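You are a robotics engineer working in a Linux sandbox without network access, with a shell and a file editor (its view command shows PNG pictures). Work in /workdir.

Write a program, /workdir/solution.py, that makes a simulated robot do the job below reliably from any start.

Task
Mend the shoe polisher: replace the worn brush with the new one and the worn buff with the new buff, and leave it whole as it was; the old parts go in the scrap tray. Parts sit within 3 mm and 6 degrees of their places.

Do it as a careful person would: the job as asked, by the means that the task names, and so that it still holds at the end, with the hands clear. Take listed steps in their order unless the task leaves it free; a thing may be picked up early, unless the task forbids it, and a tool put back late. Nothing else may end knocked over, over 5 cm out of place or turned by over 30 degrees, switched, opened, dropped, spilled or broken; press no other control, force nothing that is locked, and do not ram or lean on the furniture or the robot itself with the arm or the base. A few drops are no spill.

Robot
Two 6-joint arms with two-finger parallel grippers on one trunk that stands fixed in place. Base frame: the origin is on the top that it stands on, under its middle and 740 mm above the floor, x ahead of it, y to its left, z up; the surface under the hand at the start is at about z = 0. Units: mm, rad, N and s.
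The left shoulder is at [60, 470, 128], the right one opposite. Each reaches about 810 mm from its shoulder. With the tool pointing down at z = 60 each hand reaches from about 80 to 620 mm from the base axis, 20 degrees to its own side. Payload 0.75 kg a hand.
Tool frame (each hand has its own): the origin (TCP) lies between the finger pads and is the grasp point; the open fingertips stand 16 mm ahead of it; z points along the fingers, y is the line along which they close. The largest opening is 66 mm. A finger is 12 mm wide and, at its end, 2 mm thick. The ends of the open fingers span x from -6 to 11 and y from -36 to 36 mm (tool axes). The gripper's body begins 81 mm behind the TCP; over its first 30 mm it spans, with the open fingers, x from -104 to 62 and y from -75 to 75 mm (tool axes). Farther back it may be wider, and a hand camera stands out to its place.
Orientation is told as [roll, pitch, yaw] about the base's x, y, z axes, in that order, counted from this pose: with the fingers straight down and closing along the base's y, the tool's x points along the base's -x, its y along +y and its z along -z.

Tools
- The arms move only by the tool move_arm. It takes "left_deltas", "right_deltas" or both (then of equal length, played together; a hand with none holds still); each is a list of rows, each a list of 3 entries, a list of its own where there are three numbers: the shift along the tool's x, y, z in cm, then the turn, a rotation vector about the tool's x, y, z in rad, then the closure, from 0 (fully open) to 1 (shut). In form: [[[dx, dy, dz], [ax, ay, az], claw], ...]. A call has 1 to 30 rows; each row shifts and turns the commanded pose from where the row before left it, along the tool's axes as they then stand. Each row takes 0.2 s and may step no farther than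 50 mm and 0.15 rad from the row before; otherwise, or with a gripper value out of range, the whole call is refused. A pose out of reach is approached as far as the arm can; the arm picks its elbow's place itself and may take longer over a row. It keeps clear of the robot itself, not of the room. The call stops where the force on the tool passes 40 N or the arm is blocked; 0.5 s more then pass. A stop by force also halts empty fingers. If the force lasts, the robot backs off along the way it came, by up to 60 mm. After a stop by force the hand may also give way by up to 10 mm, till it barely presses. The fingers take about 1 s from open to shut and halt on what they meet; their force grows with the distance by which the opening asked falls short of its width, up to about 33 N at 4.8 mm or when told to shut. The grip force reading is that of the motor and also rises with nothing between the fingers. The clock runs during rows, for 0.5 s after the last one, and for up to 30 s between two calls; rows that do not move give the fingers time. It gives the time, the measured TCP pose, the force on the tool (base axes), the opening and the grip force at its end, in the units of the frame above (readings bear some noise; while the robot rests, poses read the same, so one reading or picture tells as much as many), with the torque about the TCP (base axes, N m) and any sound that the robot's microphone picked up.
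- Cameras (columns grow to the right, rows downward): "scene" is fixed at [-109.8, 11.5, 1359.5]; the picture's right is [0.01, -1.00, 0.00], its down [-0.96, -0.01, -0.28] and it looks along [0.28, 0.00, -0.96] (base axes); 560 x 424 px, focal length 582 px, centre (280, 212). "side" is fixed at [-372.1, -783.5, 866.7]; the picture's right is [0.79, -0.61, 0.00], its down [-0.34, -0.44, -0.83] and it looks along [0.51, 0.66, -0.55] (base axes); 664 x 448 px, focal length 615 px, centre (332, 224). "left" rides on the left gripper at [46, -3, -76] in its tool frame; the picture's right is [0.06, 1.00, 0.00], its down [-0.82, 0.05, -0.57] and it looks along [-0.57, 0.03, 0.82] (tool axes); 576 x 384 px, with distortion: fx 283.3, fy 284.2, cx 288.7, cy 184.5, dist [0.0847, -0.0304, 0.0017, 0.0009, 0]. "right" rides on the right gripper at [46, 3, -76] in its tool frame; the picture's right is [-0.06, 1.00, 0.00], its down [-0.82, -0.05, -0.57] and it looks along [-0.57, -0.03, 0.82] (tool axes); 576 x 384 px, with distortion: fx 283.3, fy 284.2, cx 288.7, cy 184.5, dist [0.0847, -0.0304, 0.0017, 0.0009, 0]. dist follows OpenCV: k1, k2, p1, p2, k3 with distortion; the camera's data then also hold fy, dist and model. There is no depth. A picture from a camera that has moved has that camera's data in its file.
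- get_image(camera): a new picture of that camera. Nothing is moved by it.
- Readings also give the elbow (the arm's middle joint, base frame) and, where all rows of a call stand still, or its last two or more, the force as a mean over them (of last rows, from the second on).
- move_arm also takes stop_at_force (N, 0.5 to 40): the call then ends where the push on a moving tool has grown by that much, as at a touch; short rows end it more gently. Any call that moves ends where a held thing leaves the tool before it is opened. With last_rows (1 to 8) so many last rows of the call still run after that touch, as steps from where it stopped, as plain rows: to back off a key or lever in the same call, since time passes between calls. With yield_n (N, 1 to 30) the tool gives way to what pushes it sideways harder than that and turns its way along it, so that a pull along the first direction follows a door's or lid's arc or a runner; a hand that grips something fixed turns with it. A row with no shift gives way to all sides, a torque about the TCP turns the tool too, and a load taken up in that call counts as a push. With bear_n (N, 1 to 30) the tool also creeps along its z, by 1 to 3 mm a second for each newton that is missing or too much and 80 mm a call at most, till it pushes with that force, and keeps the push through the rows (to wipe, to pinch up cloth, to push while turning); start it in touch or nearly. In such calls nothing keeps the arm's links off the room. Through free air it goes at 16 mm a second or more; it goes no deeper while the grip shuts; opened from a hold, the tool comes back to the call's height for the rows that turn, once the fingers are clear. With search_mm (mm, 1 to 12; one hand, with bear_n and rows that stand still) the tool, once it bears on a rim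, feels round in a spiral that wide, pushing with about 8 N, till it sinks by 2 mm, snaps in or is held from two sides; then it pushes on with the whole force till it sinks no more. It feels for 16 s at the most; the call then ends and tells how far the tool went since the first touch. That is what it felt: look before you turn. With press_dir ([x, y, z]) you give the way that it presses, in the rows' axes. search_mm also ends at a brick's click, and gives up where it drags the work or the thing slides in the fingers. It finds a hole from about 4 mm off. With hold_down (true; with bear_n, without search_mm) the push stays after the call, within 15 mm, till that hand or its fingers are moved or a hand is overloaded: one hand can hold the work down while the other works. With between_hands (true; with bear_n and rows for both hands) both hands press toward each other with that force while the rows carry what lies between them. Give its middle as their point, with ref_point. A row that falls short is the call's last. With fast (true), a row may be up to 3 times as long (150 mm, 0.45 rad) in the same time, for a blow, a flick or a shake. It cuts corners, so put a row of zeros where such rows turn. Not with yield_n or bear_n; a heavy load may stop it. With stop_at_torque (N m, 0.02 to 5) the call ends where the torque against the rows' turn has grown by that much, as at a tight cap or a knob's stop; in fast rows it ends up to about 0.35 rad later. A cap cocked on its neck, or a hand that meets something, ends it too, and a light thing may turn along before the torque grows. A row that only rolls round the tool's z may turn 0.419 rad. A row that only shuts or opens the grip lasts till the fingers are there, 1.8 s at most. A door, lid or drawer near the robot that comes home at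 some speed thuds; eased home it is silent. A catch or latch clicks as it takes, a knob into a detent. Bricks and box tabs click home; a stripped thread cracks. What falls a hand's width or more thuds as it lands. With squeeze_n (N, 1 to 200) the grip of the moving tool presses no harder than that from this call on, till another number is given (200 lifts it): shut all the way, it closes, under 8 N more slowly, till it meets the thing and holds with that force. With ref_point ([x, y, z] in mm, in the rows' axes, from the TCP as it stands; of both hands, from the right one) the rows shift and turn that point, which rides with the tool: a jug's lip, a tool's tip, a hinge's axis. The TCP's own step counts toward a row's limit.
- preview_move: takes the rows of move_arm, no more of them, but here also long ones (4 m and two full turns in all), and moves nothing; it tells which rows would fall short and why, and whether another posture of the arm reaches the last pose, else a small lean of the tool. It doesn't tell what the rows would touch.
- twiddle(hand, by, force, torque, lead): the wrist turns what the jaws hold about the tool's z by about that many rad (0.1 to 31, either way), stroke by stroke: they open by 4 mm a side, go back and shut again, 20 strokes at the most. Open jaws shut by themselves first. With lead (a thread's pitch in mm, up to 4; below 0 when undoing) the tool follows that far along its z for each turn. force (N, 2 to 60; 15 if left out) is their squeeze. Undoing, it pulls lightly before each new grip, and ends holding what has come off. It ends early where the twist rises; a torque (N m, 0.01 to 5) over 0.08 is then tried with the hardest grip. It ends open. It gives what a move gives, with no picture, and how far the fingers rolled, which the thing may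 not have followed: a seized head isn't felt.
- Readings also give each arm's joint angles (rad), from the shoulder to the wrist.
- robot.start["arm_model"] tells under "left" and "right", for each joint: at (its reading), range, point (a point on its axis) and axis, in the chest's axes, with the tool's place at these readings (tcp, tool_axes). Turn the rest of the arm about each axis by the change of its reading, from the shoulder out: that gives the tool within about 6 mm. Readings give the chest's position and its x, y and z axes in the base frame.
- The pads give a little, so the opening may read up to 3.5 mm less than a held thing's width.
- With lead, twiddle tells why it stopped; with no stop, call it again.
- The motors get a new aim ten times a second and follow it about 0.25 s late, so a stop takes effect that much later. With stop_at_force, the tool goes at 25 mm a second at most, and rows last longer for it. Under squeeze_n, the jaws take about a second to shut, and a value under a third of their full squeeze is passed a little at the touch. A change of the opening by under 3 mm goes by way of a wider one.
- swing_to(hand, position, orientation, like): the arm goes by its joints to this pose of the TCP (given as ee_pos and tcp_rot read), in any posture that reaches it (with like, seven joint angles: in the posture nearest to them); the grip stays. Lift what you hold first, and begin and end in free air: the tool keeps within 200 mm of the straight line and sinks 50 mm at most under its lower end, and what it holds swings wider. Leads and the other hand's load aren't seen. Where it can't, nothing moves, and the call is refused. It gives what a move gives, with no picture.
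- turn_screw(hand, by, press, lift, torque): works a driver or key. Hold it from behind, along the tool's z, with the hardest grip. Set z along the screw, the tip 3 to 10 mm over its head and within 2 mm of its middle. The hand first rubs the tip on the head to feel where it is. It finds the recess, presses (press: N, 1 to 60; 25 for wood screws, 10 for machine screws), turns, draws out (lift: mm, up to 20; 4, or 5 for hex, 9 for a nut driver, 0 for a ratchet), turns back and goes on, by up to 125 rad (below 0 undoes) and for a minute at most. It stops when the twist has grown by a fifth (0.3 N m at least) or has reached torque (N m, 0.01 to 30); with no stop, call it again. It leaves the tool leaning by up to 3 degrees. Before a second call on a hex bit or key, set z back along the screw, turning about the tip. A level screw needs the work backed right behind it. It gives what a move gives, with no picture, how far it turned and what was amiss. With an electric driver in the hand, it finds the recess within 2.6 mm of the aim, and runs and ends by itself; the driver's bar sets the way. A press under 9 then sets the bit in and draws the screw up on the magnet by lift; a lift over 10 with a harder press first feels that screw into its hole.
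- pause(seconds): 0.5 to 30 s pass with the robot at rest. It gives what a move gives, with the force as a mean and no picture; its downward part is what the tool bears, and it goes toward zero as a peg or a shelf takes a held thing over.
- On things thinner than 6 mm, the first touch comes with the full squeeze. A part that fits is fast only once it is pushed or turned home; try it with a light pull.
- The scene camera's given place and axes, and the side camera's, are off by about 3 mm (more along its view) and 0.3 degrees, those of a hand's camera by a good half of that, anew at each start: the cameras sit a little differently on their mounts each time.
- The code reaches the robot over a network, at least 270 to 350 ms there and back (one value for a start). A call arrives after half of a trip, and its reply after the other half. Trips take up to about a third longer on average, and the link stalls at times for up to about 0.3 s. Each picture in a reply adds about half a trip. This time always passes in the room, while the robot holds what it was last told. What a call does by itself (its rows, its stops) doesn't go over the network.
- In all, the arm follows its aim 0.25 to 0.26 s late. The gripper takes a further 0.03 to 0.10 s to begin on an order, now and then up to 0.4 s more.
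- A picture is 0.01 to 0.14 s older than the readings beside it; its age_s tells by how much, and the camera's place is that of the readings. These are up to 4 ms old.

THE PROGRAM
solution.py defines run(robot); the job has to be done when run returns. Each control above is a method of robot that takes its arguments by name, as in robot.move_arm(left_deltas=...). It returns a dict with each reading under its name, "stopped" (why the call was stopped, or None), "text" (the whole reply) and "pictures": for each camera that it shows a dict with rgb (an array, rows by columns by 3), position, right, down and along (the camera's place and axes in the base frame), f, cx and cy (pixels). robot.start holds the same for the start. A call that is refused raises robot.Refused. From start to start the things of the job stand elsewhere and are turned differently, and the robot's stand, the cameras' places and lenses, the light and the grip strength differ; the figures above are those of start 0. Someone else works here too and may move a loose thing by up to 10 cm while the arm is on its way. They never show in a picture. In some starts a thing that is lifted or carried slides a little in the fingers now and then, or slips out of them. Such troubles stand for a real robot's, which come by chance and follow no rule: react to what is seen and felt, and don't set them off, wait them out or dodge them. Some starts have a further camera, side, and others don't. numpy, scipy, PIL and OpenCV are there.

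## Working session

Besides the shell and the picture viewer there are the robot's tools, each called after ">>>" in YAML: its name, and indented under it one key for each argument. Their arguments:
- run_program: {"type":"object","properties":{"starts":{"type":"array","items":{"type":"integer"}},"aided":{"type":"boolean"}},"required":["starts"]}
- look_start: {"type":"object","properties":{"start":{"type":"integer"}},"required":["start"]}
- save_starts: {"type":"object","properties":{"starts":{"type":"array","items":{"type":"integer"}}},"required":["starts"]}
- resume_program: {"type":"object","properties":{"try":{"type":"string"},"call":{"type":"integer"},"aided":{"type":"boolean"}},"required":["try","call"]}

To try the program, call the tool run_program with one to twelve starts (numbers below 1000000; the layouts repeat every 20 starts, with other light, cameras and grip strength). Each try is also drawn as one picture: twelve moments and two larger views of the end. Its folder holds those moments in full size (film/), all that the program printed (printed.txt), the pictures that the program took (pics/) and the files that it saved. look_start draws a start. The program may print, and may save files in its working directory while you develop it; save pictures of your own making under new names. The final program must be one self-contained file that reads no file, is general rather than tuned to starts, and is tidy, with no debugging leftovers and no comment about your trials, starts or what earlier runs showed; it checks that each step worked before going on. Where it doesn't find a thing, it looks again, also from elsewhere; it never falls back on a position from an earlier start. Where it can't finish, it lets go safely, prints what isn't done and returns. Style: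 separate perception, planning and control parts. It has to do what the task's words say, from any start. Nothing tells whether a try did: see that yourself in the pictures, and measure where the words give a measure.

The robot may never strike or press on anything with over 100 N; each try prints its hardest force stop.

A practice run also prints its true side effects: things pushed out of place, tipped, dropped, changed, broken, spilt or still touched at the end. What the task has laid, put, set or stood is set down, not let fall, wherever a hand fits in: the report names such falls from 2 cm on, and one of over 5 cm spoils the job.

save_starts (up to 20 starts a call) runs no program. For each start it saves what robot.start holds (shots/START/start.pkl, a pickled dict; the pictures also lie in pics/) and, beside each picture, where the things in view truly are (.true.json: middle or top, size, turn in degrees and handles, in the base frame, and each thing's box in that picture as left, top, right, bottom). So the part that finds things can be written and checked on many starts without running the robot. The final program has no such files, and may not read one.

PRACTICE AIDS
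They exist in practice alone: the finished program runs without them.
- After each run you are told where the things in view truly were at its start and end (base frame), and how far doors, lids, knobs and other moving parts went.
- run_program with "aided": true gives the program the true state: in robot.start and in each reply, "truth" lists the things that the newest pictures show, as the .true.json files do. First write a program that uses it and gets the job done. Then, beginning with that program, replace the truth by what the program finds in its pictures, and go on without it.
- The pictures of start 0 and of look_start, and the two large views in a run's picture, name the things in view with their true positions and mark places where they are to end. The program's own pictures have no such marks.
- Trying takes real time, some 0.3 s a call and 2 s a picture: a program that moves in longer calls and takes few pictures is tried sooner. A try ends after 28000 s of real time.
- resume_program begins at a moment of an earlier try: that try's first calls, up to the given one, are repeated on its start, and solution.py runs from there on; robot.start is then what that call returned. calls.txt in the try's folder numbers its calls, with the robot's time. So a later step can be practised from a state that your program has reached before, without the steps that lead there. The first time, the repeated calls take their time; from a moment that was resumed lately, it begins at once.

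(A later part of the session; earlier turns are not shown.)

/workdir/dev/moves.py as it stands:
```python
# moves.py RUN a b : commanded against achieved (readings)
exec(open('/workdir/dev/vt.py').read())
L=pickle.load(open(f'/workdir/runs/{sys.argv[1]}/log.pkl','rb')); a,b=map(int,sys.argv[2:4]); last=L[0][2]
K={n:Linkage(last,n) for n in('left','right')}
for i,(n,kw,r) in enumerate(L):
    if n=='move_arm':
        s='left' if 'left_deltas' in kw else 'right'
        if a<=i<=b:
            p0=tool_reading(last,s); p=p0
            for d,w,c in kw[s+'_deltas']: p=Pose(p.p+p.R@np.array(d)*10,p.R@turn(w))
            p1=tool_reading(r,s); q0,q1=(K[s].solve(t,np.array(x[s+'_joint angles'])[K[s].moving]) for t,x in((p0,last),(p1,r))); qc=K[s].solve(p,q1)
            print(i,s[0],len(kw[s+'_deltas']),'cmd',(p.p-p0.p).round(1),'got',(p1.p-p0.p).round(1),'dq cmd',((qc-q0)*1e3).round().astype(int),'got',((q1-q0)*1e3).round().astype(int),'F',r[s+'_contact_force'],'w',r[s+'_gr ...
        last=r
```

>>> run_program:
  starts: [30,37,39,20,21,23,25,31,38,26,22,36]

```text
start 30: the program ran to its end; ended at 678 s after 308 calls; force stops 0; side effects: none; picture: runs/017_start30/film.png
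truly, at the start (base frame, mm): new brush middle [324.0, 235.0, 63.0], turned -3.0 degrees; shaft spacer middle [285.0, 20.0, 95.0], turned 90.0 degrees; new buff middle [351.0, -415.0, 63.0], turned 34.0 degrees; shaft spacer middle [285.0, -270.0, 95.0], turned -90.0 degrees; end cap middle [285.0, 40.0, 95.0], turned 90.0 degrees; end cap middle [285.0, -290.0, 95.0], turned 90.0 degrees; worn brush middle [285.0, -6.0, 95.0], turned 90.0 degrees; worn buff middle [285.0, -244.0, 95.0], turned -90.0 degrees; scrap tray top [339.0, 28.0, 4.0], turned -19.0 degrees; long air tube middle [460.0, 465.0, 70.0], turned -90.0 degrees; shoe nozzle middle [351.0, 465.0, 43.0], turned -90.0 degrees; shoe nozzle middle [351.0, 385.0, 43.0], turned -90.0 degrees; short air tube middle [460.0, 385.0, 45.0], turned -90.0 degrees; scent cartridge middle [245.0, 465.0, 20.0], turned -90.0 degrees; timer knob middle [245.0, 385.0, 9.0], turned -90.0 degrees; shoe dryer base middle [350.0, 695.0, 38.0], turned -90.0 degrees
truly, at the end (base frame, mm): new brush middle [285.0, -6.0, 95.0], turned -180.0 degrees; shaft spacer middle [285.0, 19.0, 95.0], turned 0.0 degrees; new buff middle [285.0, -244.0, 95.0], turned -180.0 degrees; shaft spacer middle [285.0, -269.0, 95.0], turned -180.0 degrees; end cap middle [285.0, 40.0, 95.0], turned -180.0 degrees; end cap middle [285.0, -290.0, 95.0], turned 0.0 degrees; worn brush middle [263.0, 47.0, 22.0], turned 150.0 degrees; worn buff middle [396.0, 9.0, 22.0], turned 116.0 degrees; scrap tray top [339.0, 29.0, 4.0], turned -18.0 degrees; shoe nozzle middle [351.0, 465.0, 43.0], turned -90.0 degrees; shoe nozzle middle [351.0, 385.0, 43.0], turned -90.0 degrees; scent cartridge middle [245.0, 465.0, 20.0], turned -90.0 degrees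; long air tube middle [460.0, 465.0, 70.0], turned -90.0 degrees; wheel cradle middle [351.0, -415.0, 13.0], turned -56.0 degrees; timer knob middle [245.0, 385.0, 9.0], turned -90.0 degrees; short air tube middle [460.0, 385.0, 45.0], turned -90.0 degrees

start 37: the program ran to its end; ended at 616 s after 292 calls; force stops 0; side effects: none; picture: runs/017_start37/film.png
truly, at the start (base frame, mm): new brush middle [501.0, 280.0, 63.0], turned -36.0 degrees; shaft spacer middle [285.0, 120.0, 95.0], turned 90.0 degrees; new buff middle [304.0, -309.0, 63.0], turned 19.0 degrees; shaft spacer middle [285.0, -170.0, 95.0], turned -90.0 degrees; end cap middle [285.0, 140.0, 95.0], turned 90.0 degrees; end cap middle [285.0, -190.0, 95.0], turned 90.0 degrees; worn brush middle [285.0, 94.0, 95.0], turned 90.0 degrees; worn buff middle [285.0, -144.0, 95.0], turned -90.0 degrees; scrap tray top [455.0, -25.0, 4.0], turned -90.0 degrees; scrap tray middle [455.0, -25.0, 15.0], turned -90.0 degrees; wheel cradle middle [304.0, -309.0, 13.0], turned -71.0 degrees; wheel cradle middle [501.0, 281.0, 13.0], turned -126.0 degrees; leaflet middle [642.0, -19.0, 133.0], turned -89.0 degrees
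truly, at the end (base frame, mm): new brush middle [285.0, 94.0, 95.0], turned 0.0 degrees; shaft spacer middle [285.0, 119.0, 95.0], turned 180.0 degrees; new buff middle [285.0, -144.0, 95.0], turned -180.0 degrees; shaft spacer middle [285.0, -169.0, 95.0], turned 0.0 degrees; end cap middle [285.0, 140.0, 95.0], turned -180.0 degrees; end cap middle [285.0, -190.0, 95.0], turned 0.0 degrees; worn brush middle [459.0, 54.0, 22.0], turned 90.0 degrees; worn buff middle [457.0, -96.0, 22.0], turned 89.0 degrees; scrap tray top [455.0, -25.0, 4.0], turned -90.0 degrees; shoe nozzle middle [351.0, 485.0, 43.0], turned -90.0 degrees; shoe nozzle middle [351.0, 565.0, 43.0], turned -90.0 degrees; timer knob middle [245.0, 485.0, 9.0], turned -90.0 degrees; scent cartridge middle [245.0, 565.0, 20.0], turned -90.0 degrees; short air tube middle [460.0, 485.0, 45.0], turned -90.0 degrees; long air tube middle [460.0, 565.0, 70.0], turned -90.0 degrees; wheel cradle middle [304.0, -309.0, 13.0], turned -71.0 degrees

start 39: the program ran to its end; ended at 668 s after 316 calls; force stops 0; side effects: none; picture: runs/017_start39/film.png
truly, at the start (base frame, mm): new brush middle [346.0, 264.0, 63.0], turned 37.0 degrees; shaft spacer middle [285.0, 70.0, 95.0], turned 90.0 degrees; new buff middle [307.0, -325.0, 63.0], turned 23.0 degrees; shaft spacer middle [285.0, -220.0, 95.0], turned -90.0 degrees; end cap middle [285.0, 90.0, 95.0], turned 90.0 degrees; end cap middle [285.0, -240.0, 95.0], turned 90.0 degrees; worn brush middle [285.0, 44.0, 95.0], turned 90.0 degrees; worn buff middle [285.0, -194.0, 95.0], turned -90.0 degrees; scrap tray top [430.0, 10.0, 4.0], turned 102.0 degrees; scrap tray middle [430.0, 10.0, 15.0], turned 102.0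 degrees; wheel cradle middle [346.0, 264.0, 13.0], turned -53.0 degrees; wheel cradle middle [307.0, -325.0, 13.0], turned -67.0 degrees; shoe nozzle middle [351.0, 435.0, 43.0], turned -90.0 degrees; leaflet middle [634.0, -75.0, 133.0], turned -90.0 degrees; timer knob middle [245.0, 435.0, 9.0], turned -90.0 degrees
truly, at the end (base frame, mm): new brush middle [285.0, 44.0, 95.0], turned 0.0 degrees; shaft spacer middle [285.0, 69.0, 95.0], turned 0.0 degrees; new buff middle [285.0, -194.0, 95.0], turned -179.0 degrees; shaft spacer middle [285.0, -219.0, 95.0], turned 0.0 degrees; end cap middle [285.0, 90.0, 95.0], turned 180.0 degrees; end cap middle [285.0, -240.0, 95.0], turned 0.0 degrees; worn brush middle [440.0, -52.0, 22.0], turned 102.0 degrees; worn buff middle [416.0, 73.0, 22.0], turned 101.0 degrees; scrap tray top [430.0, 10.0, 4.0], turned 102.0 degrees; shoe nozzle middle [351.0, 435.0, 43.0], turned -90.0 degrees; shoe nozzle middle [351.0, 515.0, 43.0], turned -90.0 degrees; scent cartridge middle [245.0, 515.0, 20.0], turned -90.0 degrees; long air tube middle [460.0, 515.0, 70.0], turned -90.0 degrees; timer knob middle [245.0, 435.0, 9.0], turned -90.0 degrees; short air tube middle [460.0, 435.0, 45.0], turned -90.0 degrees; wheel cradle middle [311.0, -334.0, 13.0], turned -66.0 degrees
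Trying again: the fingers did not get hold of the worn brush.

start 20: the program ran to its end; ended at 628 s after 285 calls; force stops 0; side effects: none; picture: runs/017_start20/film.png
truly, at the start (base frame, mm): new brush middle [403.0, 325.0, 63.0], turned 5.0 degrees; shaft spacer middle [235.0, 170.0, 95.0], turned 90.0 degrees; new buff middle [274.0, -289.0, 63.0], turned 31.0 degrees; shaft spacer middle [235.0, -120.0, 95.0], turned -90.0 degrees; end cap middle [235.0, 190.0, 95.0], turned 90.0 degrees; end cap middle [235.0, -140.0, 95.0], turned 90.0 degrees; worn brush middle [235.0, 144.0, 95.0], turned 90.0 degrees; worn buff middle [235.0, -94.0, 95.0], turned -90.0 degrees; scrap tray top [405.0, 25.0, 4.0], turned -90.0 degrees; scrap tray middle [405.0, 25.0, 15.0], turned -90.0 degrees; wheel cradle middle [403.0, 325.0, 13.0], turned -85.0 degrees; wheel cradle middle [274.0, -289.0, 13.0], turned -59.0 degrees; leaflet middle [584.0, 25.0, 133.0], turned -90.0 degrees; shoe nozzle middle [301.0, 535.0, 43.0], turned -90.0 degrees; short air tube middle [410.0, 535.0, 45.0], turned -90.0 degrees; timer knob middle [195.0, 535.0, 9.0], turned -90.0 degrees
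truly, at the end (base frame, mm): new brush middle [235.0, 144.0, 95.0], turned -180.0 degrees; shaft spacer middle [235.0, 169.0, 95.0], turned 0.0 degrees; new buff middle [235.0, -94.0, 95.0], turned 180.0 degrees; shaft spacer middle [235.0, -119.0, 95.0], turned 0.0 degrees; end cap middle [235.0, 190.0, 95.0], turned 180.0 degrees; end cap middle [235.0, -140.0, 95.0], turned 0.0 degrees; worn brush middle [407.0, 101.0, 22.0], turned 89.0 degrees; worn buff middle [406.0, -51.0, 22.0], turned 89.0 degrees; scrap tray top [405.0, 25.0, 4.0], turned -90.0 degrees; shoe nozzle middle [301.0, 535.0, 43.0], turned -90.0 degrees; short air tube middle [410.0, 535.0, 45.0], turned -90.0 degrees; shoe nozzle middle [301.0, 615.0, 43.0], turned -90.0 degrees; long air tube middle [410.0, 615.0, 70.0], turned -90.0 degrees; timer knob middle [195.0, 535.0, 9.0], turned -90.0 degrees; wheel cradle middle [403.0, 325.0, 13.0], turned -85.0 degrees; wheel cradle middle [274.0, -287.0, 13.0], turned -57.0 degrees

start 21: the program ran to its end; ended at 625 s after 285 calls; force stops 0; side effects: none; picture: runs/017_start21/film.png
truly, at the start (base frame, mm): new brush middle [387.0, 355.0, 63.0], turned -18.0 degrees; shaft spacer middle [285.0, 170.0, 95.0], turned 90.0 degrees; new buff middle [498.0, -277.0, 63.0], turned -14.0 degrees; shaft spacer middle [285.0, -120.0, 95.0], turned -90.0 degrees; end cap middle [285.0, 190.0, 95.0], turned 90.0 degrees; end cap middle [285.0, -140.0, 95.0], turned 90.0 degrees; worn brush middle [285.0, 144.0, 95.0], turned 90.0 degrees; worn buff middle [285.0, -94.0, 95.0], turned -90.0 degrees; scrap tray top [455.0, 25.0, 4.0], turned -90.0 degrees; scrap tray middle [455.0, 25.0, 15.0], turned -90.0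 degrees; wheel cradle middle [387.0, 355.0, 13.0], turned -108.0 degrees; wheel cradle middle [498.0, -277.0, 13.0], turned -104.0 degrees; leaflet middle [638.0, 62.0, 133.0], turned -90.0 degrees
truly, at the end (base frame, mm): new brush middle [285.0, 144.0, 95.0], turned 0.0 degrees; shaft spacer middle [285.0, 169.0, 95.0], turned -180.0 degrees; new buff middle [285.0, -94.0, 95.0], turned 180.0 degrees; shaft spacer middle [285.0, -119.0, 95.0], turned 0.0 degrees; end cap middle [285.0, 190.0, 95.0], turned 0.0 degrees; end cap middle [285.0, -140.0, 95.0], turned 0.0 degrees; worn brush middle [459.0, 96.0, 22.0], turned 90.0 degrees; worn buff middle [458.0, -44.0, 22.0], turned 89.0 degrees; scrap tray top [455.0, 25.0, 4.0], turned -90.0 degrees; shoe nozzle middle [351.0, 535.0, 43.0], turned -90.0 degrees; timer knob middle [245.0, 535.0, 9.0], turned -90.0 degrees; shoe nozzle middle [351.0, 615.0, 43.0], turned -90.0 degrees; wheel cradle middle [387.0, 355.0, 13.0], turned -108.0 degrees; short air tube middle [460.0, 535.0, 45.0], turned -90.0 degrees; long air tube middle [460.0, 615.0, 70.0], turned -90.0 degrees; scent cartridge middle [245.0, 615.0, 20.0], turned -90.0 degrees

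start 23: the program ran to its end; ended at 669 s after 311 calls; force stops 0; side effects: none; picture: runs/017_start23/film.png
truly, at the start (base frame, mm): new brush middle [225.0, 252.0, 63.0], turned 40.0 degrees; shaft spacer middle [235.0, 70.0, 95.0], turned 90.0 degrees; new buff middle [315.0, -390.0, 63.0], turned 37.0 degrees; shaft spacer middle [235.0, -220.0, 95.0], turned -90.0 degrees; end cap middle [235.0, 90.0, 95.0], turned 90.0 degrees; end cap middle [235.0, -240.0, 95.0], turned 90.0 degrees; worn brush middle [235.0, 44.0, 95.0], turned 90.0 degrees; worn buff middle [235.0, -194.0, 95.0], turned -90.0 degrees; scrap tray top [405.0, -75.0, 4.0], turned -90.0 degrees; scrap tray middle [405.0, -75.0, 15.0], turned -90.0 degrees; wheel cradle middle [315.0, -390.0, 13.0], turned -53.0 degrees; wheel cradle middle [225.0, 252.0, 13.0], turned -50.0 degrees; leaflet middle [592.0, -72.0, 133.0], turned -91.0 degrees
truly, at the end (base frame, mm): new brush middle [235.0, 44.0, 95.0], turned 0.0 degrees; new buff middle [235.0, -194.0, 95.0], turned 180.0 degrees; shaft spacer middle [235.0, -219.0, 95.0], turned 0.0 degrees; end cap middle [235.0, 90.0, 95.0], turned 180.0 degrees; end cap middle [235.0, -240.0, 95.0], turned 179.0 degrees; worn brush middle [406.0, -6.0, 22.0], turned 90.0 degrees; worn buff middle [407.0, -143.0, 22.0], turned 89.0 degrees; scrap tray top [405.0, -75.0, 4.0], turned -90.0 degrees; shoe nozzle middle [301.0, 435.0, 43.0], turned -90.0 degrees; shoe nozzle middle [301.0, 515.0, 43.0], turned -90.0 degrees; long air tube middle [410.0, 515.0, 70.0], turned -90.0 degrees; short air tube middle [410.0, 435.0, 45.0], turned -90.0 degrees; wheel cradle middle [315.0, -390.0, 13.0], turned -53.0 degrees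; timer knob middle [195.0, 435.0, 9.0], turned -90.0 degrees; scent cartridge middle [195.0, 515.0, 20.0], turned -90.0 degrees; wheel cradle middle [225.0, 252.0, 13.0], turned -50.0 degrees

start 25: the program ran to its end; ended at 662 s after 297 calls; force stops 0; side effects: none; picture: runs/017_start25/film.png
truly, at the start (base frame, mm): new brush middle [279.0, 282.0, 63.0], turned -38.0 degrees; shaft spacer middle [235.0, 170.0, 95.0], turned 90.0 degrees; new buff middle [286.0, -353.0, 63.0], turned -20.0 degrees; shaft spacer middle [235.0, -120.0, 95.0], turned -90.0 degrees; end cap middle [235.0, 190.0, 95.0], turned 90.0 degrees; end cap middle [235.0, -140.0, 95.0], turned 90.0 degrees; worn brush middle [235.0, 144.0, 95.0], turned 90.0 degrees; worn buff middle [235.0, -94.0, 95.0], turned -90.0 degrees; scrap tray top [405.0, 25.0, 4.0], turned -90.0 degrees; scrap tray middle [405.0, 25.0, 15.0], turned -90.0 degrees; wheel cradle middle [279.0, 282.0, 13.0], turned -128.0 degrees; leaflet middle [584.0, 25.0, 133.0], turned -90.0 degrees; wheel cradle middle [286.0, -353.0, 13.0], turned -110.0 degrees
truly, at the end (base frame, mm): new brush middle [235.0, 144.0, 95.0], turned 0.0 degrees; shaft spacer middle [235.0, 169.0, 95.0], turned -180.0 degrees; new buff middle [235.0, -94.0, 95.0], turned -180.0 degrees; shaft spacer middle [235.0, -119.0, 95.0], turned 0.0 degrees; end cap middle [235.0, 190.0, 95.0], turned 180.0 degrees; end cap middle [235.0, -140.0, 95.0], turned 0.0 degrees; worn brush middle [404.0, 86.0, 22.0], turned 92.0 degrees; worn buff middle [407.0, -53.0, 22.0], turned 89.0 degrees; scrap tray top [405.0, 25.0, 4.0], turned -90.0 degrees; shoe nozzle middle [301.0, 535.0, 43.0], turned -90.0 degrees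; wheel cradle middle [286.0, -353.0, 13.0], turned -110.0 degrees; short air tube middle [410.0, 535.0, 45.0], turned -90.0 degrees; shoe nozzle middle [301.0, 615.0, 43.0], turned -90.0 degrees; long air tube middle [410.0, 615.0, 70.0], turned -90.0 degrees; timer knob middle [195.0, 535.0, 9.0], turned -90.0 degrees; wheel cradle middle [279.0, 282.0, 13.0], turned -128.0 degrees

start 31: the program ran to its end; ended at 697 s after 335 calls; force stops 0; side effects: none; picture: runs/017_start31/film.png
truly, at the start (base frame, mm): new brush middle [191.0, 312.0, 63.0], turned -34.0 degrees; shaft spacer middle [185.0, 170.0, 95.0], turned 90.0 degrees; new buff middle [215.0, -196.0, 63.0], turned -1.0 degrees; shaft spacer middle [185.0, -120.0, 95.0], turned -90.0 degrees; end cap middle [185.0, 190.0, 95.0], turned 90.0 degrees; end cap middle [185.0, -140.0, 95.0], turned 90.0 degrees; worn brush middle [185.0, 144.0, 95.0], turned 90.0 degrees; worn buff middle [185.0, -94.0, 95.0], turned -90.0 degrees; scrap tray top [329.0, 73.0, 4.0], turned 82.0 degrees; wheel cradle middle [191.0, 312.0, 13.0], turned -124.0 degrees; scrap tray middle [329.0, 73.0, 15.0], turned 82.0 degrees; wheel cradle middle [215.0, -196.0, 13.0], turned -91.0 degrees; shoe nozzle middle [251.0, 535.0, 43.0], turned -90.0 degrees; short air tube middle [360.0, 535.0, 45.0], turned -90.0 degrees; leaflet middle [541.0, 103.0, 133.0], turned -90.0 degrees; long air tube middle [360.0, 615.0, 70.0], turned -90.0 degrees
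truly, at the end (base frame, mm): new brush middle [185.0, 144.0, 95.0], turned 0.0 degrees; shaft spacer middle [185.0, 169.0, 95.0], turned 0.0 degrees; new buff middle [185.0, -94.0, 95.0], turned 0.0 degrees; shaft spacer middle [185.0, -119.0, 95.0], turned 0.0 degrees; end cap middle [185.0, 190.0, 95.0], turned 0.0 degrees; end cap middle [185.0, -140.0, 95.0], turned 0.0 degrees; worn brush middle [341.0, 135.0, 22.0], turned 83.0 degrees; worn buff middle [320.0, 9.0, 22.0], turned 82.0 degrees; scrap tray top [329.0, 73.0, 4.0], turned 82.0 degrees; shoe nozzle middle [251.0, 535.0, 43.0], turned -90.0 degrees; short air tube middle [360.0, 535.0, 45.0], turned -90.0 degrees; long air tube middle [360.0, 615.0, 70.0], turned -90.0 degrees; shoe nozzle middle [251.0, 615.0, 43.0], turned -90.0 degrees; wheel cradle middle [191.0, 312.0, 13.0], turned -124.0 degrees; timer knob middle [145.0, 535.0, 9.0], turned -90.0 degrees; scent cartridge middle [145.0, 615.0, 20.0], turned -90.0 degrees

start 38: the program ran to its end; ended at 681 s after 315 calls; force stops 0; side effects: none; picture: runs/017_start38/film.png
truly, at the start (base frame, mm): new brush middle [258.0, 146.0, 63.0], turned 2.0 degrees; shaft spacer middle [235.0, 70.0, 95.0], turned 90.0 degrees; new buff middle [295.0, -421.0, 63.0], turned -4.0 degrees; shaft spacer middle [235.0, -220.0, 95.0], turned -90.0 degrees; end cap middle [235.0, 90.0, 95.0], turned 90.0 degrees; end cap middle [235.0, -240.0, 95.0], turned 90.0 degrees; worn brush middle [235.0, 44.0, 95.0], turned 90.0 degrees; worn buff middle [235.0, -194.0, 95.0], turned -90.0 degrees; scrap tray top [405.0, -75.0, 4.0], turned -90.0 degrees; long air tube middle [410.0, 515.0, 70.0], turned -90.0 degrees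; short air tube middle [410.0, 435.0, 45.0], turned -90.0 degrees; shoe nozzle middle [301.0, 435.0, 43.0], turned -90.0 degrees; shoe nozzle middle [301.0, 515.0, 43.0], turned -90.0 degrees; scrap tray middle [405.0, -75.0, 15.0], turned -90.0 degrees; scent cartridge middle [195.0, 515.0, 20.0], turned -90.0 degrees; timer knob middle [195.0, 435.0, 9.0], turned -90.0 degrees
truly, at the end (base frame, mm): new brush middle [235.0, 44.0, 95.0], turned 0.0 degrees; shaft spacer middle [235.0, 69.0, 95.0], turned -180.0 degrees; new buff middle [235.0, -194.0, 95.0], turned 180.0 degrees; shaft spacer middle [235.0, -220.0, 95.0], turned 0.0 degrees; end cap middle [235.0, 90.0, 95.0], turned 180.0 degrees; end cap middle [235.0, -240.0, 95.0], turned 180.0 degrees; worn brush middle [405.0, 0.0, 22.0], turned 90.0 degrees; worn buff middle [406.0, -134.0, 22.0], turned 88.0 degrees; scrap tray top [405.0, -75.0, 4.0], turned -90.0 degrees; shoe nozzle middle [301.0, 435.0, 43.0], turned -90.0 degrees; shoe nozzle middle [301.0, 515.0, 43.0], turned -90.0 degrees; long air tube middle [410.0, 515.0, 70.0], turned -90.0 degrees; short air tube middle [410.0, 435.0, 45.0], turned -90.0 degrees; wheel cradle middle [295.0, -421.0, 13.0], turned -94.0 degrees; scent cartridge middle [195.0, 515.0, 20.0], turned -90.0 degrees; timer knob middle [195.0, 435.0, 9.0], turned -90.0 degrees
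Trying again: the buff spacer slipped out of the fingers.

start 26: the program ran to its end; ended at 637 s after 296 calls; force stops 0; side effects: none; picture: runs/017_start26/film.png
truly, at the start (base frame, mm): new brush middle [360.0, 341.0, 63.0], turned 1.0 degrees; shaft spacer middle [285.0, 120.0, 95.0], turned 90.0 degrees; new buff middle [425.0, -354.0, 63.0], turned 29.0 degrees; shaft spacer middle [285.0, -170.0, 95.0], turned -90.0 degrees; end cap middle [285.0, 140.0, 95.0], turned 90.0 degrees; end cap middle [285.0, -190.0, 95.0], turned 90.0 degrees; worn brush middle [285.0, 94.0, 95.0], turned 90.0 degrees; worn buff middle [285.0, -144.0, 95.0], turned -90.0 degrees; scrap tray top [439.0, -125.0, 4.0], turned -86.0 degrees; scrap tray middle [439.0, -125.0, 15.0], turned -86.0 degrees; wheel cradle middle [360.0, 341.0, 13.0], turned -89.0 degrees; wheel cradle middle [425.0, -354.0, 13.0], turned -61.0 degrees; leaflet middle [637.0, -38.0, 133.0], turned -91.0 degrees; shoe nozzle middle [351.0, 485.0, 43.0], turned -90.0 degrees
truly, at the end (base frame, mm): new brush middle [285.0, 94.0, 95.0], turned 0.0 degrees; shaft spacer middle [285.0, 120.0, 95.0], turned 180.0 degrees; new buff middle [285.0, -144.0, 95.0], turned 180.0 degrees; shaft spacer middle [285.0, -169.0, 95.0], turned 0.0 degrees; end cap middle [285.0, 140.0, 95.0], turned 180.0 degrees; end cap middle [285.0, -190.0, 95.0], turned -180.0 degrees; worn brush middle [436.0, -56.0, 22.0], turned 94.0 degrees; worn buff middle [446.0, -192.0, 22.0], turned -86.0 degrees; scrap tray top [439.0, -125.0, 4.0], turned -86.0 degrees; shoe nozzle middle [351.0, 485.0, 43.0], turned -90.0 degrees; shoe nozzle middle [351.0, 565.0, 43.0], turned -90.0 degrees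; timer knob middle [245.0, 485.0, 9.0], turned -90.0 degrees; scent cartridge middle [245.0, 565.0, 20.0], turned -90.0 degrees; short air tube middle [460.0, 485.0, 45.0], turned -90.0 degrees; long air tube middle [460.0, 565.0, 70.0], turned -90.0 degrees; wheel cradle middle [360.0, 341.0, 13.0], turned -89.0 degrees

start 22: the program ran to its end; ended at 606 s after 297 calls; force stops 0; side effects: none; picture: runs/017_start22/film.png
truly, at the start (base frame, mm): new brush middle [349.0, 215.0, 63.0], turned -23.0 degrees; shaft spacer middle [235.0, 120.0, 95.0], turned 90.0 degrees; new buff middle [355.0, -244.0, 63.0], turned -13.0 degrees; shaft spacer middle [235.0, -170.0, 95.0], turned -90.0 degrees; end cap middle [235.0, 140.0, 95.0], turned 90.0 degrees; end cap middle [235.0, -190.0, 95.0], turned 90.0 degrees; worn brush middle [235.0, 94.0, 95.0], turned 90.0 degrees; worn buff middle [235.0, -144.0, 95.0], turned -90.0 degrees; scrap tray top [405.0, -25.0, 4.0], turned -90.0 degrees; wheel cradle middle [349.0, 215.0, 13.0], turned -113.0 degrees; wheel cradle middle [355.0, -244.0, 13.0], turned -103.0 degrees; scrap tray middle [405.0, -25.0, 15.0], turned -90.0 degrees; leaflet middle [586.0, -39.0, 133.0], turned -90.0 degrees; shoe nozzle middle [301.0, 485.0, 43.0], turned -90.0 degrees; short air tube middle [410.0, 485.0, 45.0], turned -90.0 degrees; timer knob middle [195.0, 485.0, 9.0], turned -90.0 degrees
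truly, at the end (base frame, mm): new brush middle [235.0, 94.0, 95.0], turned 0.0 degrees; shaft spacer middle [235.0, 119.0, 95.0], turned 0.0 degrees; new buff middle [235.0, -144.0, 95.0], turned -180.0 degrees; shaft spacer middle [235.0, -169.0, 95.0], turned 180.0 degrees; end cap middle [235.0, 140.0, 95.0], turned -180.0 degrees; end cap middle [235.0, -190.0, 95.0], turned 0.0 degrees; worn brush middle [407.0, -82.0, 22.0], turned 89.0 degrees; worn buff middle [407.0, 39.0, 22.0], turned 90.0 degrees; scrap tray top [405.0, -25.0, 4.0], turned -90.0 degrees; shoe nozzle middle [301.0, 485.0, 43.0], turned -90.0 degrees; shoe nozzle middle [301.0, 565.0, 43.0], turned -90.0 degrees; short air tube middle [410.0, 485.0, 45.0], turned -90.0 degrees; long air tube middle [410.0, 565.0, 70.0], turned -90.0 degrees; timer knob middle [195.0, 485.0, 9.0], turned -90.0 degrees; scent cartridge middle [195.0, 565.0, 20.0], turned -90.0 degrees; wheel cradle middle [355.0, -244.0, 13.0], turned -103.0 degrees

start 36: the program ran to its end; ended at 683 s after 337 calls; force stops 0; side effects: none; picture: runs/017_start36/film.png
truly, at the start (base frame, mm): new brush middle [398.0, 387.0, 63.0], turned 23.0 degrees; shaft spacer middle [285.0, 170.0, 95.0], turned 90.0 degrees; new buff middle [311.0, -206.0, 63.0], turned 14.0 degrees; shaft spacer middle [285.0, -120.0, 95.0], turned -90.0 degrees; end cap middle [285.0, 190.0, 95.0], turned 90.0 degrees; end cap middle [285.0, -140.0, 95.0], turned 90.0 degrees; worn brush middle [285.0, 144.0, 95.0], turned 90.0 degrees; worn buff middle [285.0, -94.0, 95.0], turned -90.0 degrees; scrap tray top [455.0, 25.0, 4.0], turned -90.0 degrees; wheel cradle middle [311.0, -206.0, 13.0], turned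 -76.0 degrees; scrap tray middle [455.0, 25.0, 15.0], turned -90.0 degrees; wheel cradle middle [398.0, 387.0, 13.0], turned -67.0 degrees; leaflet middle [640.0, 27.0, 133.0], turned -92.0 degrees
truly, at the end (base frame, mm): new brush middle [285.0, 144.0, 95.0], turned 180.0 degrees; shaft spacer middle [285.0, 170.0, 95.0], turned -180.0 degrees; new buff middle [285.0, -94.0, 95.0], turned 180.0 degrees; shaft spacer middle [285.0, -120.0, 95.0], turned 0.0 degrees; end cap middle [285.0, 190.0, 95.0], turned 0.0 degrees; end cap middle [285.0, -140.0, 95.0], turned 0.0 degrees; worn brush middle [454.0, 103.0, 22.0], turned 91.0 degrees; worn buff middle [456.0, -46.0, 22.0], turned 91.0 degrees; scrap tray top [455.0, 25.0, 4.0], turned -90.0 degrees; shoe nozzle middle [351.0, 535.0, 43.0], turned -90.0 degrees; timer knob middle [245.0, 535.0, 9.0], turned -90.0 degrees; shoe nozzle middle [351.0, 615.0, 43.0], turned -90.0 degrees; wheel cradle middle [398.0, 387.0, 13.0], turned -67.0 degrees; short air tube middle [460.0, 535.0, 45.0], turned -90.0 degrees; scent cartridge middle [245.0, 615.0, 20.0], turned -90.0 degrees; long air tube middle [460.0, 615.0, 70.0], turned -90.0 degrees
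Trying again: the brush spacer slipped out of the fingers.
```

```bash
cd /workdir; cp -r src /tmp/src017; python3 dev/brief.py 017 | cut -c1-210
```

```text
== 017_start20
#216 mount new buff
    #234 r lim None F [0.6, -0.9, 0.3] w 33.5 ['the right tool went since the first touch: [-0.1, 49.0, 0.5]', 'stopped in row 1 (right hand): it sank and bears again, or is held from two sides']
== 017_start21
#193 scrap worn buff
    figure yellow #203 fit 0.25 L6402 P[ 476.  -281.1   62.5] a[77. 64.  0.] [-18.2  -4.    0. ]
#212 mount new buff
    #231 r lim None F [0.8, 0.3, 0.9] w 33.7 ['the right tool went since the first touch: [1.3, 49.6, 0.7]', 'stopped in row 1 (right hand): it sank and bears again, or is held from two sides']
== 017_start22
#96 mount new brush
    hand #111 fit 0.68 L117 P[240.6 173.2  91.5] a[  0. 100.   1.] d[-1.3  4.5  0. ] 0.2deg
== 017_start23
#95 mount new brush
    #116 l lim 18 F [0.7, -3.2, 3.0] w 33.7 ['stopped in row 3 (left hand): FORCE']
    pushed False [-2.6  1.1 16.3] sag [ 1.4 -2.4  1.1  1.2 -0.  -0.7]
#129 mount brush spacer
    rest #133 fit 0.07 L404 P[373.9 173.3   7.3] a[  1.   1. 100.] d[15.9 -6.8  0. ] 0.0deg
    #133 seek brush spacer
    strays #135 fit 0.73 L280 P[406.3 199.7   7. ] a[  0.  -0. 100.] fit 0.73 L280 P[406.3 199.7   7. ] a[  0.  -0. 100.] fit 0.50 L117 P[449.6  16.8  20.9] a[79. 61.  0.]
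    confirm True P[406.3 199.7   7. ] a[  0.  -0. 100.]
#237 mount new buff
    #257 r lim None F [-1.3, -1.0, -0.6] w 33.5 ['the right tool went since the first touch: [2.7, 48.6, 0.0]', 'stopped in row 1 (right hand): it sank and bears again, or is held from two sides']
== 017_start25
#42 make_way new brush
    way [4. 4. 0.]
#76 make_way new brush
    way [4. 4. 0.]
#77 scrap worn brush
    rest #99 fit 0.74 L273 P[403.8  83.6  21.9] a[  0.   0. 100.] d[ -3.5 -14.5  -0.1] 0.1deg
#99 mount new brush
    hand #112 fit 0.56 L127 P[239.1 222.1  94.7] a[  0. 100.   0.] d[ 0.1  3.6 -0. ] 0.1deg
    #118 l lim None F [0.1, -0.4, 0.0] w 33.6 ['the left tool went since the first touch: [1.0, -26.2, 0.6]', 'stopped in row 1 (left hand): it sank and bears again, or is held from two sides']
    #119 l lim 18 F [1.6, 0.0, 2.3] w 33.4 ['stopped in row 5 (left hand): FORCE']
    pushed False [ 0.5  1.  24.1] sag [-0.1 -1.9  2.2 -4.1 -0.  -7. ]
    #129 l lim None F [1.0, 1.1, -0.7] w 33.4 ['the left tool went since the first touch: [0.3, -48.9, 0.4]', 'stopped in row 1 (left hand): it sank and bears again, or is held from two sides']
== 017_start26
#95 mount new brush
    hand #111 fit 0.67 L124 P[287.6 172.8  95. ] a[  0. 100.   1.] d[-0.5  3.4 -0. ] 0.1deg
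== 017_start30
#93 mount new brush
    pushed False [-1.3  5.9 66.6] sag [ -2.8  -3.4   0.2 -21.3  16.1  -2.6]
    #123 l lim None F [-1.4, 6.9, -3.1] w 33.6 ['the left tool went since the first touch: [0.2, -14.9, 0.1]', 'stopped in row 1 (left hand): it sank and bears again, or is held from two sides']
#211 scrap worn buff
    figure yellow #224 fit 0.00 L6870 P[ 385.  -400.7   62.5] a[-49.  87.   0.] [36.  19.2  0. ]
#233 mount new buff
    figure yellow #234 fit 0.01 L6919 P[ 367.9 -428.7   62.5] a[-45.  89.   0.] [18.9 -8.8  0. ]
== 017_start31
#43 park brush cap
    hand #53 fit 0.81 L176 P[ 77.  225.6  38.5] a[33.  0. 94.] d[-4.8 -0.2 -0.9] 0.2deg
#76 scrap worn brush
    rest #96 fit 0.75 L273 P[335.4 134.1  22.1] a[  0.   0. 100.] d[ -1.4 -13.9   0.1] 0.2deg
#96 mount new brush
    #115 l lim 18 F [-0.5, 0.4, 3.9] w 33.5 ['stopped in row 3 (left hand): FORCE']
    pushed False [-1.7  1.7 24.1] sag [ -1.1  -2.6   2.6 -13.    7.2  -1.4]
#127 mount brush spacer
    pushed False [-1.5 -0.8 11.2] sag [ -4.5  -2.4   3.6 -36.2   0.6 -10.7]
#184 make_way new buff
    way [  0. -32.   0.]
    way [  0. -32.   0.]
#230 scrap worn buff
    rest #249 fit 0.83 L270 P[316.5   9.1  22.1] a[ -0.  -0. 100.] d[ 0.3 11.7  0.1] 0.3deg
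#298 mount buff cap
    pushed False [-0.4 -0.5 11.4] sag [-1.4  0.7 -1.2 -5.7  1.2 -2.3]
== 017_start36
    polisher #40 fit 0.68 L6532 P[285.3  24.1  95.1] a[  0. 100.  -0.] d[ 0.1  7.8 -9.2] 0.3deg
#101 mount new brush
    hand #116 fit 0.69 L130 P[290.8 222.8  97.3] a[  1. 100.   1.] d[0.4 6.  0. ] 0.2deg
#126 mount brush spacer
    #138 l lim None F [1.0, 0.7, -0.5] w 0.0 ['stopped in row 9 (left hand): the held thing left the tool']
    !! #138 Trying again: the brush spacer slipped out of the fingers.
#138 mount brush spacer
    #139 seek brush spacer
    strays #141 fit 0.68 L317 P[ 90.1 198.    7. ] a[ -0.   0. 100.] fit 0.68 L317 P[ 90.1 198.    7. ] a[ -0.   0. 100.] fit 0.68 L317 P[ 90.1 198.    7. ] a[ -0.   0. 100.]
    confirm True P[ 90.1 198.    7. ] a[ -0.   0. 100.]
    pushed False [-0.9  0.7 10.7] sag [  2.4   0.9   1.4   6.2 -11.   -0.5]
#199 make_way new buff
    way [  0. -24.   0.]
    way [  0. -24.   0.]
#211 park buff cap
    hand #223 fit 0.77 L171 P[ 178.  -154.1   37.7] a[28. 18. 94.] d[-3.2 -0.6 -4.2] 0.5deg
== 017_start37
    polisher #40 fit 0.64 L6585 P[289.  -22.3  95.4] a[ -0. 100.  -0.] d[ 0.4 13.9  0.3] 0.2deg
#91 mount new brush
    figure brown #92 fit 0.20 L6158 P[490.8 282.7  62.5] a[48. 88.  0.] [-10.9  -0.5   0. ]
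== 017_start38
#42 make_way new brush
    way [ 0. 28.  0.]
    way [ 0. 28.  0.]
#191 park buff spacer
    #202 r lim None F [-1.0, 1.1, 1.3] w 0.0 ['heard: thud', 'stopped in row 11 (right hand): the held thing left the tool']
    !! #202 Trying again: the buff spacer slipped out of the fingers.
#202 park buff spacer
    #203 seek buff spacer
    strays #205 fit 0.65 L295 P[  44.9 -154.7    7.2] a[ -0.  -1. 100.] fit 0.65 L295 P[  44.9 -154.7    7.2] a[ -0.  -1. 100.] fit 0.65 L295 P[  44.9 -154.7    7.2] a[ -0.  -1. 100.]
    confirm True P[  44.9 -154.7    7.2] a[ -0.  -1. 100.]
#224 scrap worn buff
    rest #244 fit 0.77 L276 P[ 407.2 -134.5   22.4] a[ -0.  -1. 100.] d[-0.4 17.9  0.4] 0.5deg
== 017_start39
#72 scrap worn brush
    !! #84 Trying again: the fingers did not get hold of the worn brush.
#172 make_way new buff
    way [  0. -12.   0.]
    way [  4. -12.   0.]
#226 scrap worn buff
    rest #246 fit 0.76 L273 P[414.2  74.   22.4] a[ -0.  -1. 100.] d[-3.4 12.4  0.4] 0.6deg
```

View /workdir/runs/017_start23/film.png

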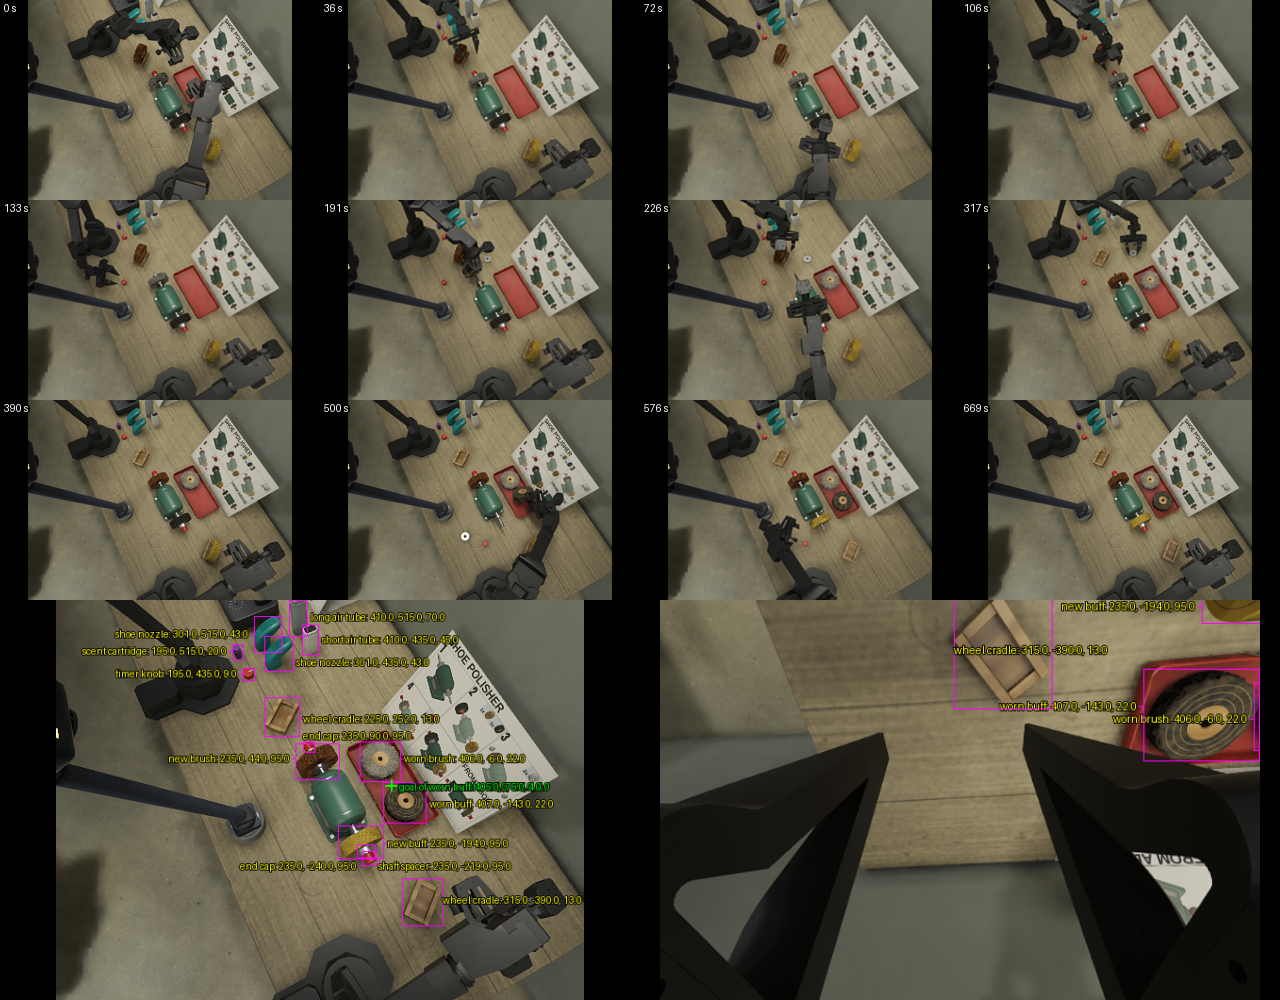

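```bash
cd /workdir && grep -n "shaft #" runs/017_start23/trace.txt | cut -c1-150; sed -n '/#72 scrap/,/set_down/p' runs/017_start39/trace.txt | cut -c1-170;  python3 dev/moves.py 017_start39 73 86 | cut -c1-190; sed -n '/#93 mount/,/pushed True/p' runs/017_start30/trace.txt | cut -c1-170; python3 dev/moves.py 017_start30 105 118 | cut -c1-190
```

```text
16:    shaft #44 fit 0.75 L241 P[233.6  90.3  94.7] a[ -1. 100.   0.] d[-0.2  0.1 -1. ] 0.3deg
27:    shaft #62 fit 0.84 L501 P[233.6  71.7  95. ] a[ -1. 100.  -0.] d[ 0.  -0.  -0.1] 0.0deg
80:    shaft #155 fit 0.86 L476 P[233.7  71.3  95.2] a[ -1. 100.  -1.] d[ 0.3  0.1 -0.5] 0.4deg
92:    shaft #178 fit 0.88 L216 P[233.5  90.2  95.6] a[ -1. 100.   0.] d[ 0.7  0.  -1.1] 0.3deg
96:    shaft #184 fit 0.79 L234 P[ 235.6 -236.5   94.8] a[   1. -100.    1.] d[-0.5  0.1 -0.8] 0.3deg
107:    shaft #201 fit 0.77 L490 P[ 235.5 -218.    95.1] a[   1. -100.    0.] d[-0.2  0.1  0.3] 0.1deg
150:    shaft #284 fit 0.82 L451 P[ 235.4 -217.3   95. ] a[   1. -100.   -0.] d[-0.3  0.1 -0.4] 0.3deg
162:    shaft #309 fit 0.85 L207 P[ 235.6 -237.1   96. ] a[   1. -100.    1.] d[ 0.7  0.1 -0.1] 0.5deg
#72 scrap worn brush
      #77 l lim 15 F [0.2, -1.3, 1.4] w 55.1 
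      #78 l lim 15 F [1.1, -2.3, 1.1] w 55.1 
!! #84 Trying again: the fingers did not get hold of the worn brush.
#84 scrap worn brush
      #90 l lim 15 F [1.1, -0.9, 1.9] w 54.8 
      #91 l lim 15 F [0.8, -0.8, 1.7] w 54.8 
    closed #92 worn brush w 33.7 miss [-0.3 -1.   0.3] q [ 1.1  0.4  1.3  0.   1.4 -2.1]
      #93 l lim 30 F [2.3, -5.9, 0.3] w 33.7 
      #98 l lim 8 F [1.1, -0.6, 1.7] w 33.7 
      #99 l lim 8 F [0.4, 0.5, 1.3] w 33.7 
    set_down P[444.2 -67.7  49.5] a[ 12. -57.  81.] gap -0.7 q [0.8 0.6 1.5 1.2 0.5 0.1]
73 l 2 cmd [-3.7  1.  -3.4] got [ 0.4 -0.1  0.4] dq cmd [ 9  9  8  4 -6 -3] got [-1  1 -3 -1  3 -1] F [-0.6, 1.3, -0.8] w 65.9 
74 l 21 cmd [ 177.  -184.3  118.7] got [ 180.7 -183.9  118.2] dq cmd [  137   380 -1153  -578   281   417] got [  128   390 -1167  -573   291   416] F [1.5, -0.8, 1.6] w 65.9 
75 l 2 cmd [ 2.6 -0.4 -1.6] got [ 0.1  0.2 -0.8] dq cmd [-6  9 -9  3  3 -5] got [ 1  1  1 -3 -1  1] F [-2.6, 4.5, -2.0] w 55.1 
76 l 1 cmd [-3.2 -1.2 -6.1] got [-1.8 -1.9 -2.8] dq cmd [  9   0  20  -4 -17  -7] got [  6   0  10  -2 -14  -3] F [1.0, -1.6, 1.2] w 55.1 
77 l 8 cmd [  5.4   2.8 -40.2] got [  1.    1.1 -39.3] dq cmd [ -13   14  112    1 -117    5] got [  -3    8  118    0 -122   -2] F [0.2, -1.3, 1.4] w 55.1 
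78 l 2 cmd [-0.1 -0.1 -2.8] got [ 0.1 -0.8 -5. ] dq cmd [ -1  -7  22   3 -26   6] got [ -1   1  15   3 -21   1] F [1.1, -2.3, 1.1] w 55.1 
79 l 1 cmd [-1.3 -0.2  3.7] got [-0.5  1.5 -1.3] dq cmd [ 5 -9  3 -6 -2  1] got [ 0 -2  7  0 -1  1] F [0.6, -0.6, 0.2] w 55.1 
80 l 1 cmd [ 2.3 -4.   1. ] got [ 0.9 -1.8  1.3] dq cmd [  0   9 -18  -1  -1  -4] got [ 0  0 -5  0 -5  2] F [-2.3, 4.9, -2.2] w 55.1 
81 l 1 cmd [-2.2  4.7 -5.3] got [-0.2  2.5 -3.7] dq cmd [ 0  0 17 -1  6 -6] got [ 0  1 11 -4 -2 -5] F [1.0, -2.1, 1.9] w 55.1 
82 l 2 cmd [ 0.6 -1.7  1.3] got [-0.2 -3.9 -0.5] dq cmd [ 0  0 -4  1 -4  3] got [  3   7 -10   3  -5   0] F [-0.8, -2.8, -5.0] w 40.7 
83 l 2 cmd [-0.2 -3.9 -0.5] got [0.  0.5 1.2] dq cmd [  3   7 -10   3  -5   0] got [ 0  0 -4 -1  7  0] F [-2.8, 5.6, -1.0] w 54.8 
84 l 3 cmd [-3.  -0.6 55.2] got [-0.7  0.8 42.5] dq cmd [   7  -22 -148   -2  158    7] got [   0   -9 -127    0  142    3] F [0.2, -0.1, -1.7] w 54.8 
85 l 2 cmd [  2.3   1.9 -11.5] got [-0.3 -0.1  0.4] dq cmd [-6 15 14  1 -8 -5] got [ 0  1 -2  2  3  0] F [-0.8, 0.8, -0.2] w 65.5 
86 l 30 cmd [ 2.8  3.4 27.2] got [ 2.   0.8 21.3] dq cmd [   -7    -8   -77    -3    77 -2765] got [   -3     9   -86    -5    81 -2757] F [0.3, -2.3, -1.5] w 65.5 
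#93 mount new brush
    figure brown #99 fit 0.79 L6245 P[325.4 230.4  62.5] a[  5. 100.   0.] [2.  0.6 0. ]
      #102 l lim 15 F [-0.3, -0.6, 1.9] w 54.6 
      #103 l lim 15 F [0.6, -0.5, 2.3] w 54.6 
    closed #104 new brush w 33.6 miss [ 0.5 -0.2  1. ] q [ 0.8  0.1  1.9 -0.1  1.2  0.7]
    hand #107 fit 0.59 L129 P[282.6  67.2  96.2] a[  1. 100.   0.] d[ 0.7 -1.7 -0. ] 0.3deg
      #110 l lim 12 F [-3.8, 12.4, 6.0] w 33.6 
      #111 l lim 12 F [-6.4, 21.1, 9.7] w 33.6 
    pushed False [-1.3  5.9 66.6] sag [ -2.8  -3.4   0.2 -21.3  16.1  -2.6]
    hand #113 fit 0.65 L122 P[287.4  62.7  94.5] a[  1. 100.  -2.] d[ 0.1  1.7 -0. ] 0.2deg
      #117 l lim 12 F [-1.5, 8.4, 4.2] w 33.6 
      #118 l lim 12 F [-1.2, 5.3, 3.1] w 33.6 
      #122 l lim 12 F [0.5, -2.2, 5.3] w 33.6 ['stopped in row 6 (left hand): FORCE']
      #123 l lim None F [-1.4, 6.9, -3.1] w 33.6 ['the left tool went since the first touch: [0.2, -14.9, 0.1]', 'stopped in row 1 (left hand): it sank and bears again, o
      #124 l lim 18 F [-0.4, 0.0, 3.0] w 33.6 
    pushed True [-0.6 -1.2  2.9] sag [ -2.8  -2.1   3.7 -18.8  13.3  -2. ]
105 l 4 cmd [ 0.8 -1.5 34.6] got [ 0.1  0.3 27.7] dq cmd [  1 -42 -70   4  99  -1] got [  1 -31 -59   0  93  -1] F [0.1, -0.8, -4.1] w 33.6 
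106 l 11 cmd [ -55.3 -164.7  -13.4] got [ -51.8 -168.7    5.9] dq cmd [ 448  269 -297 -239  -32  564] got [ 450  257 -341 -250    5  561] F [-1.0, -0.6, 9.5] w 33.6 
108 l 1 cmd [6.3 3.2 6.4] got [0.8 0.8 0. ] dq cmd [-20 -18   3  12  -9 -15] got [ -6  -8  11   9 -15  -2] F [-0.4, -1.6, 5.7] w 33.6 
109 l 1 cmd [ 3.6 -2.7 -3.5] got [ 3.  -0.4 -0.6] dq cmd [ -3  21 -20  -6   7  -2] got [-5  5 -6 -2 -1 -1] F [-2.3, 5.3, 5.0] w 33.6 
110 l 4 cmd [ -6.1 -20.8  -1.1] got [  4.4 -11.5  -0.8] dq cmd [ 27  58 -86   6  33  17] got [  5  49 -71  -9  34   8] F [-3.8, 12.4, 6.0] w 33.6 
111 l 4 cmd [-3.4 -8.4 -0.4] got [ 0.6 -0.6  0.3] dq cmd [ 11  21 -32   6  11  -4] got [  1  16 -27   0  31  -1] F [-6.4, 21.1, 9.7] w 33.6 
112 l 3 cmd [ 2.8 28.8  4.6] got [-5.7  8.2 -1.2] dq cmd [-30 -90 121  -1 -40 -15] got [ -2 -58  92  11 -74  -7] F [2.0, -6.1, 4.1] w 33.6 
114 l 1 cmd [-5.2 -1.4 -0.3] got [-0.5  1.   0. ] dq cmd [15  1  0 -7  7 14] got [ 1 -2  4 -1  1  1] F [3.3, -5.7, 3.4] w 33.6 
115 l 1 cmd [-0.7  2.1  0.3] got [-1.7  1.6 -0.2] dq cmd [ 1 -2  1 -2 10  2] got [ 2 -2  4  1  6 -1] F [2.9, -5.5, 3.3] w 33.6 
116 l 1 cmd [ 4.  -1.7  1.5] got [-0.3  2.3  0.5] dq cmd [ -6   9 -18  -2   7   2] got [ 1  0 -2 -4 14  6] F [-1.7, 4.1, -0.2] w 33.6 
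117 l 4 cmd [ -3.3 -20.1  -4.8] got [  2.6 -15.3  -0.4] dq cmd [ 20  66 -86   7  30   7] got [  9  61 -92  -1  47   4] F [-1.5, 8.4, 4.2] w 33.6 
118 l 3 cmd [-1.1 -7.6  0.1] got [-0.9 -8.  -0.4] dq cmd [  6  13 -20   3  -7   2] got [  7  14 -21   0  -7   8] F [-1.2, 5.3, 3.1] w 33.6 
```

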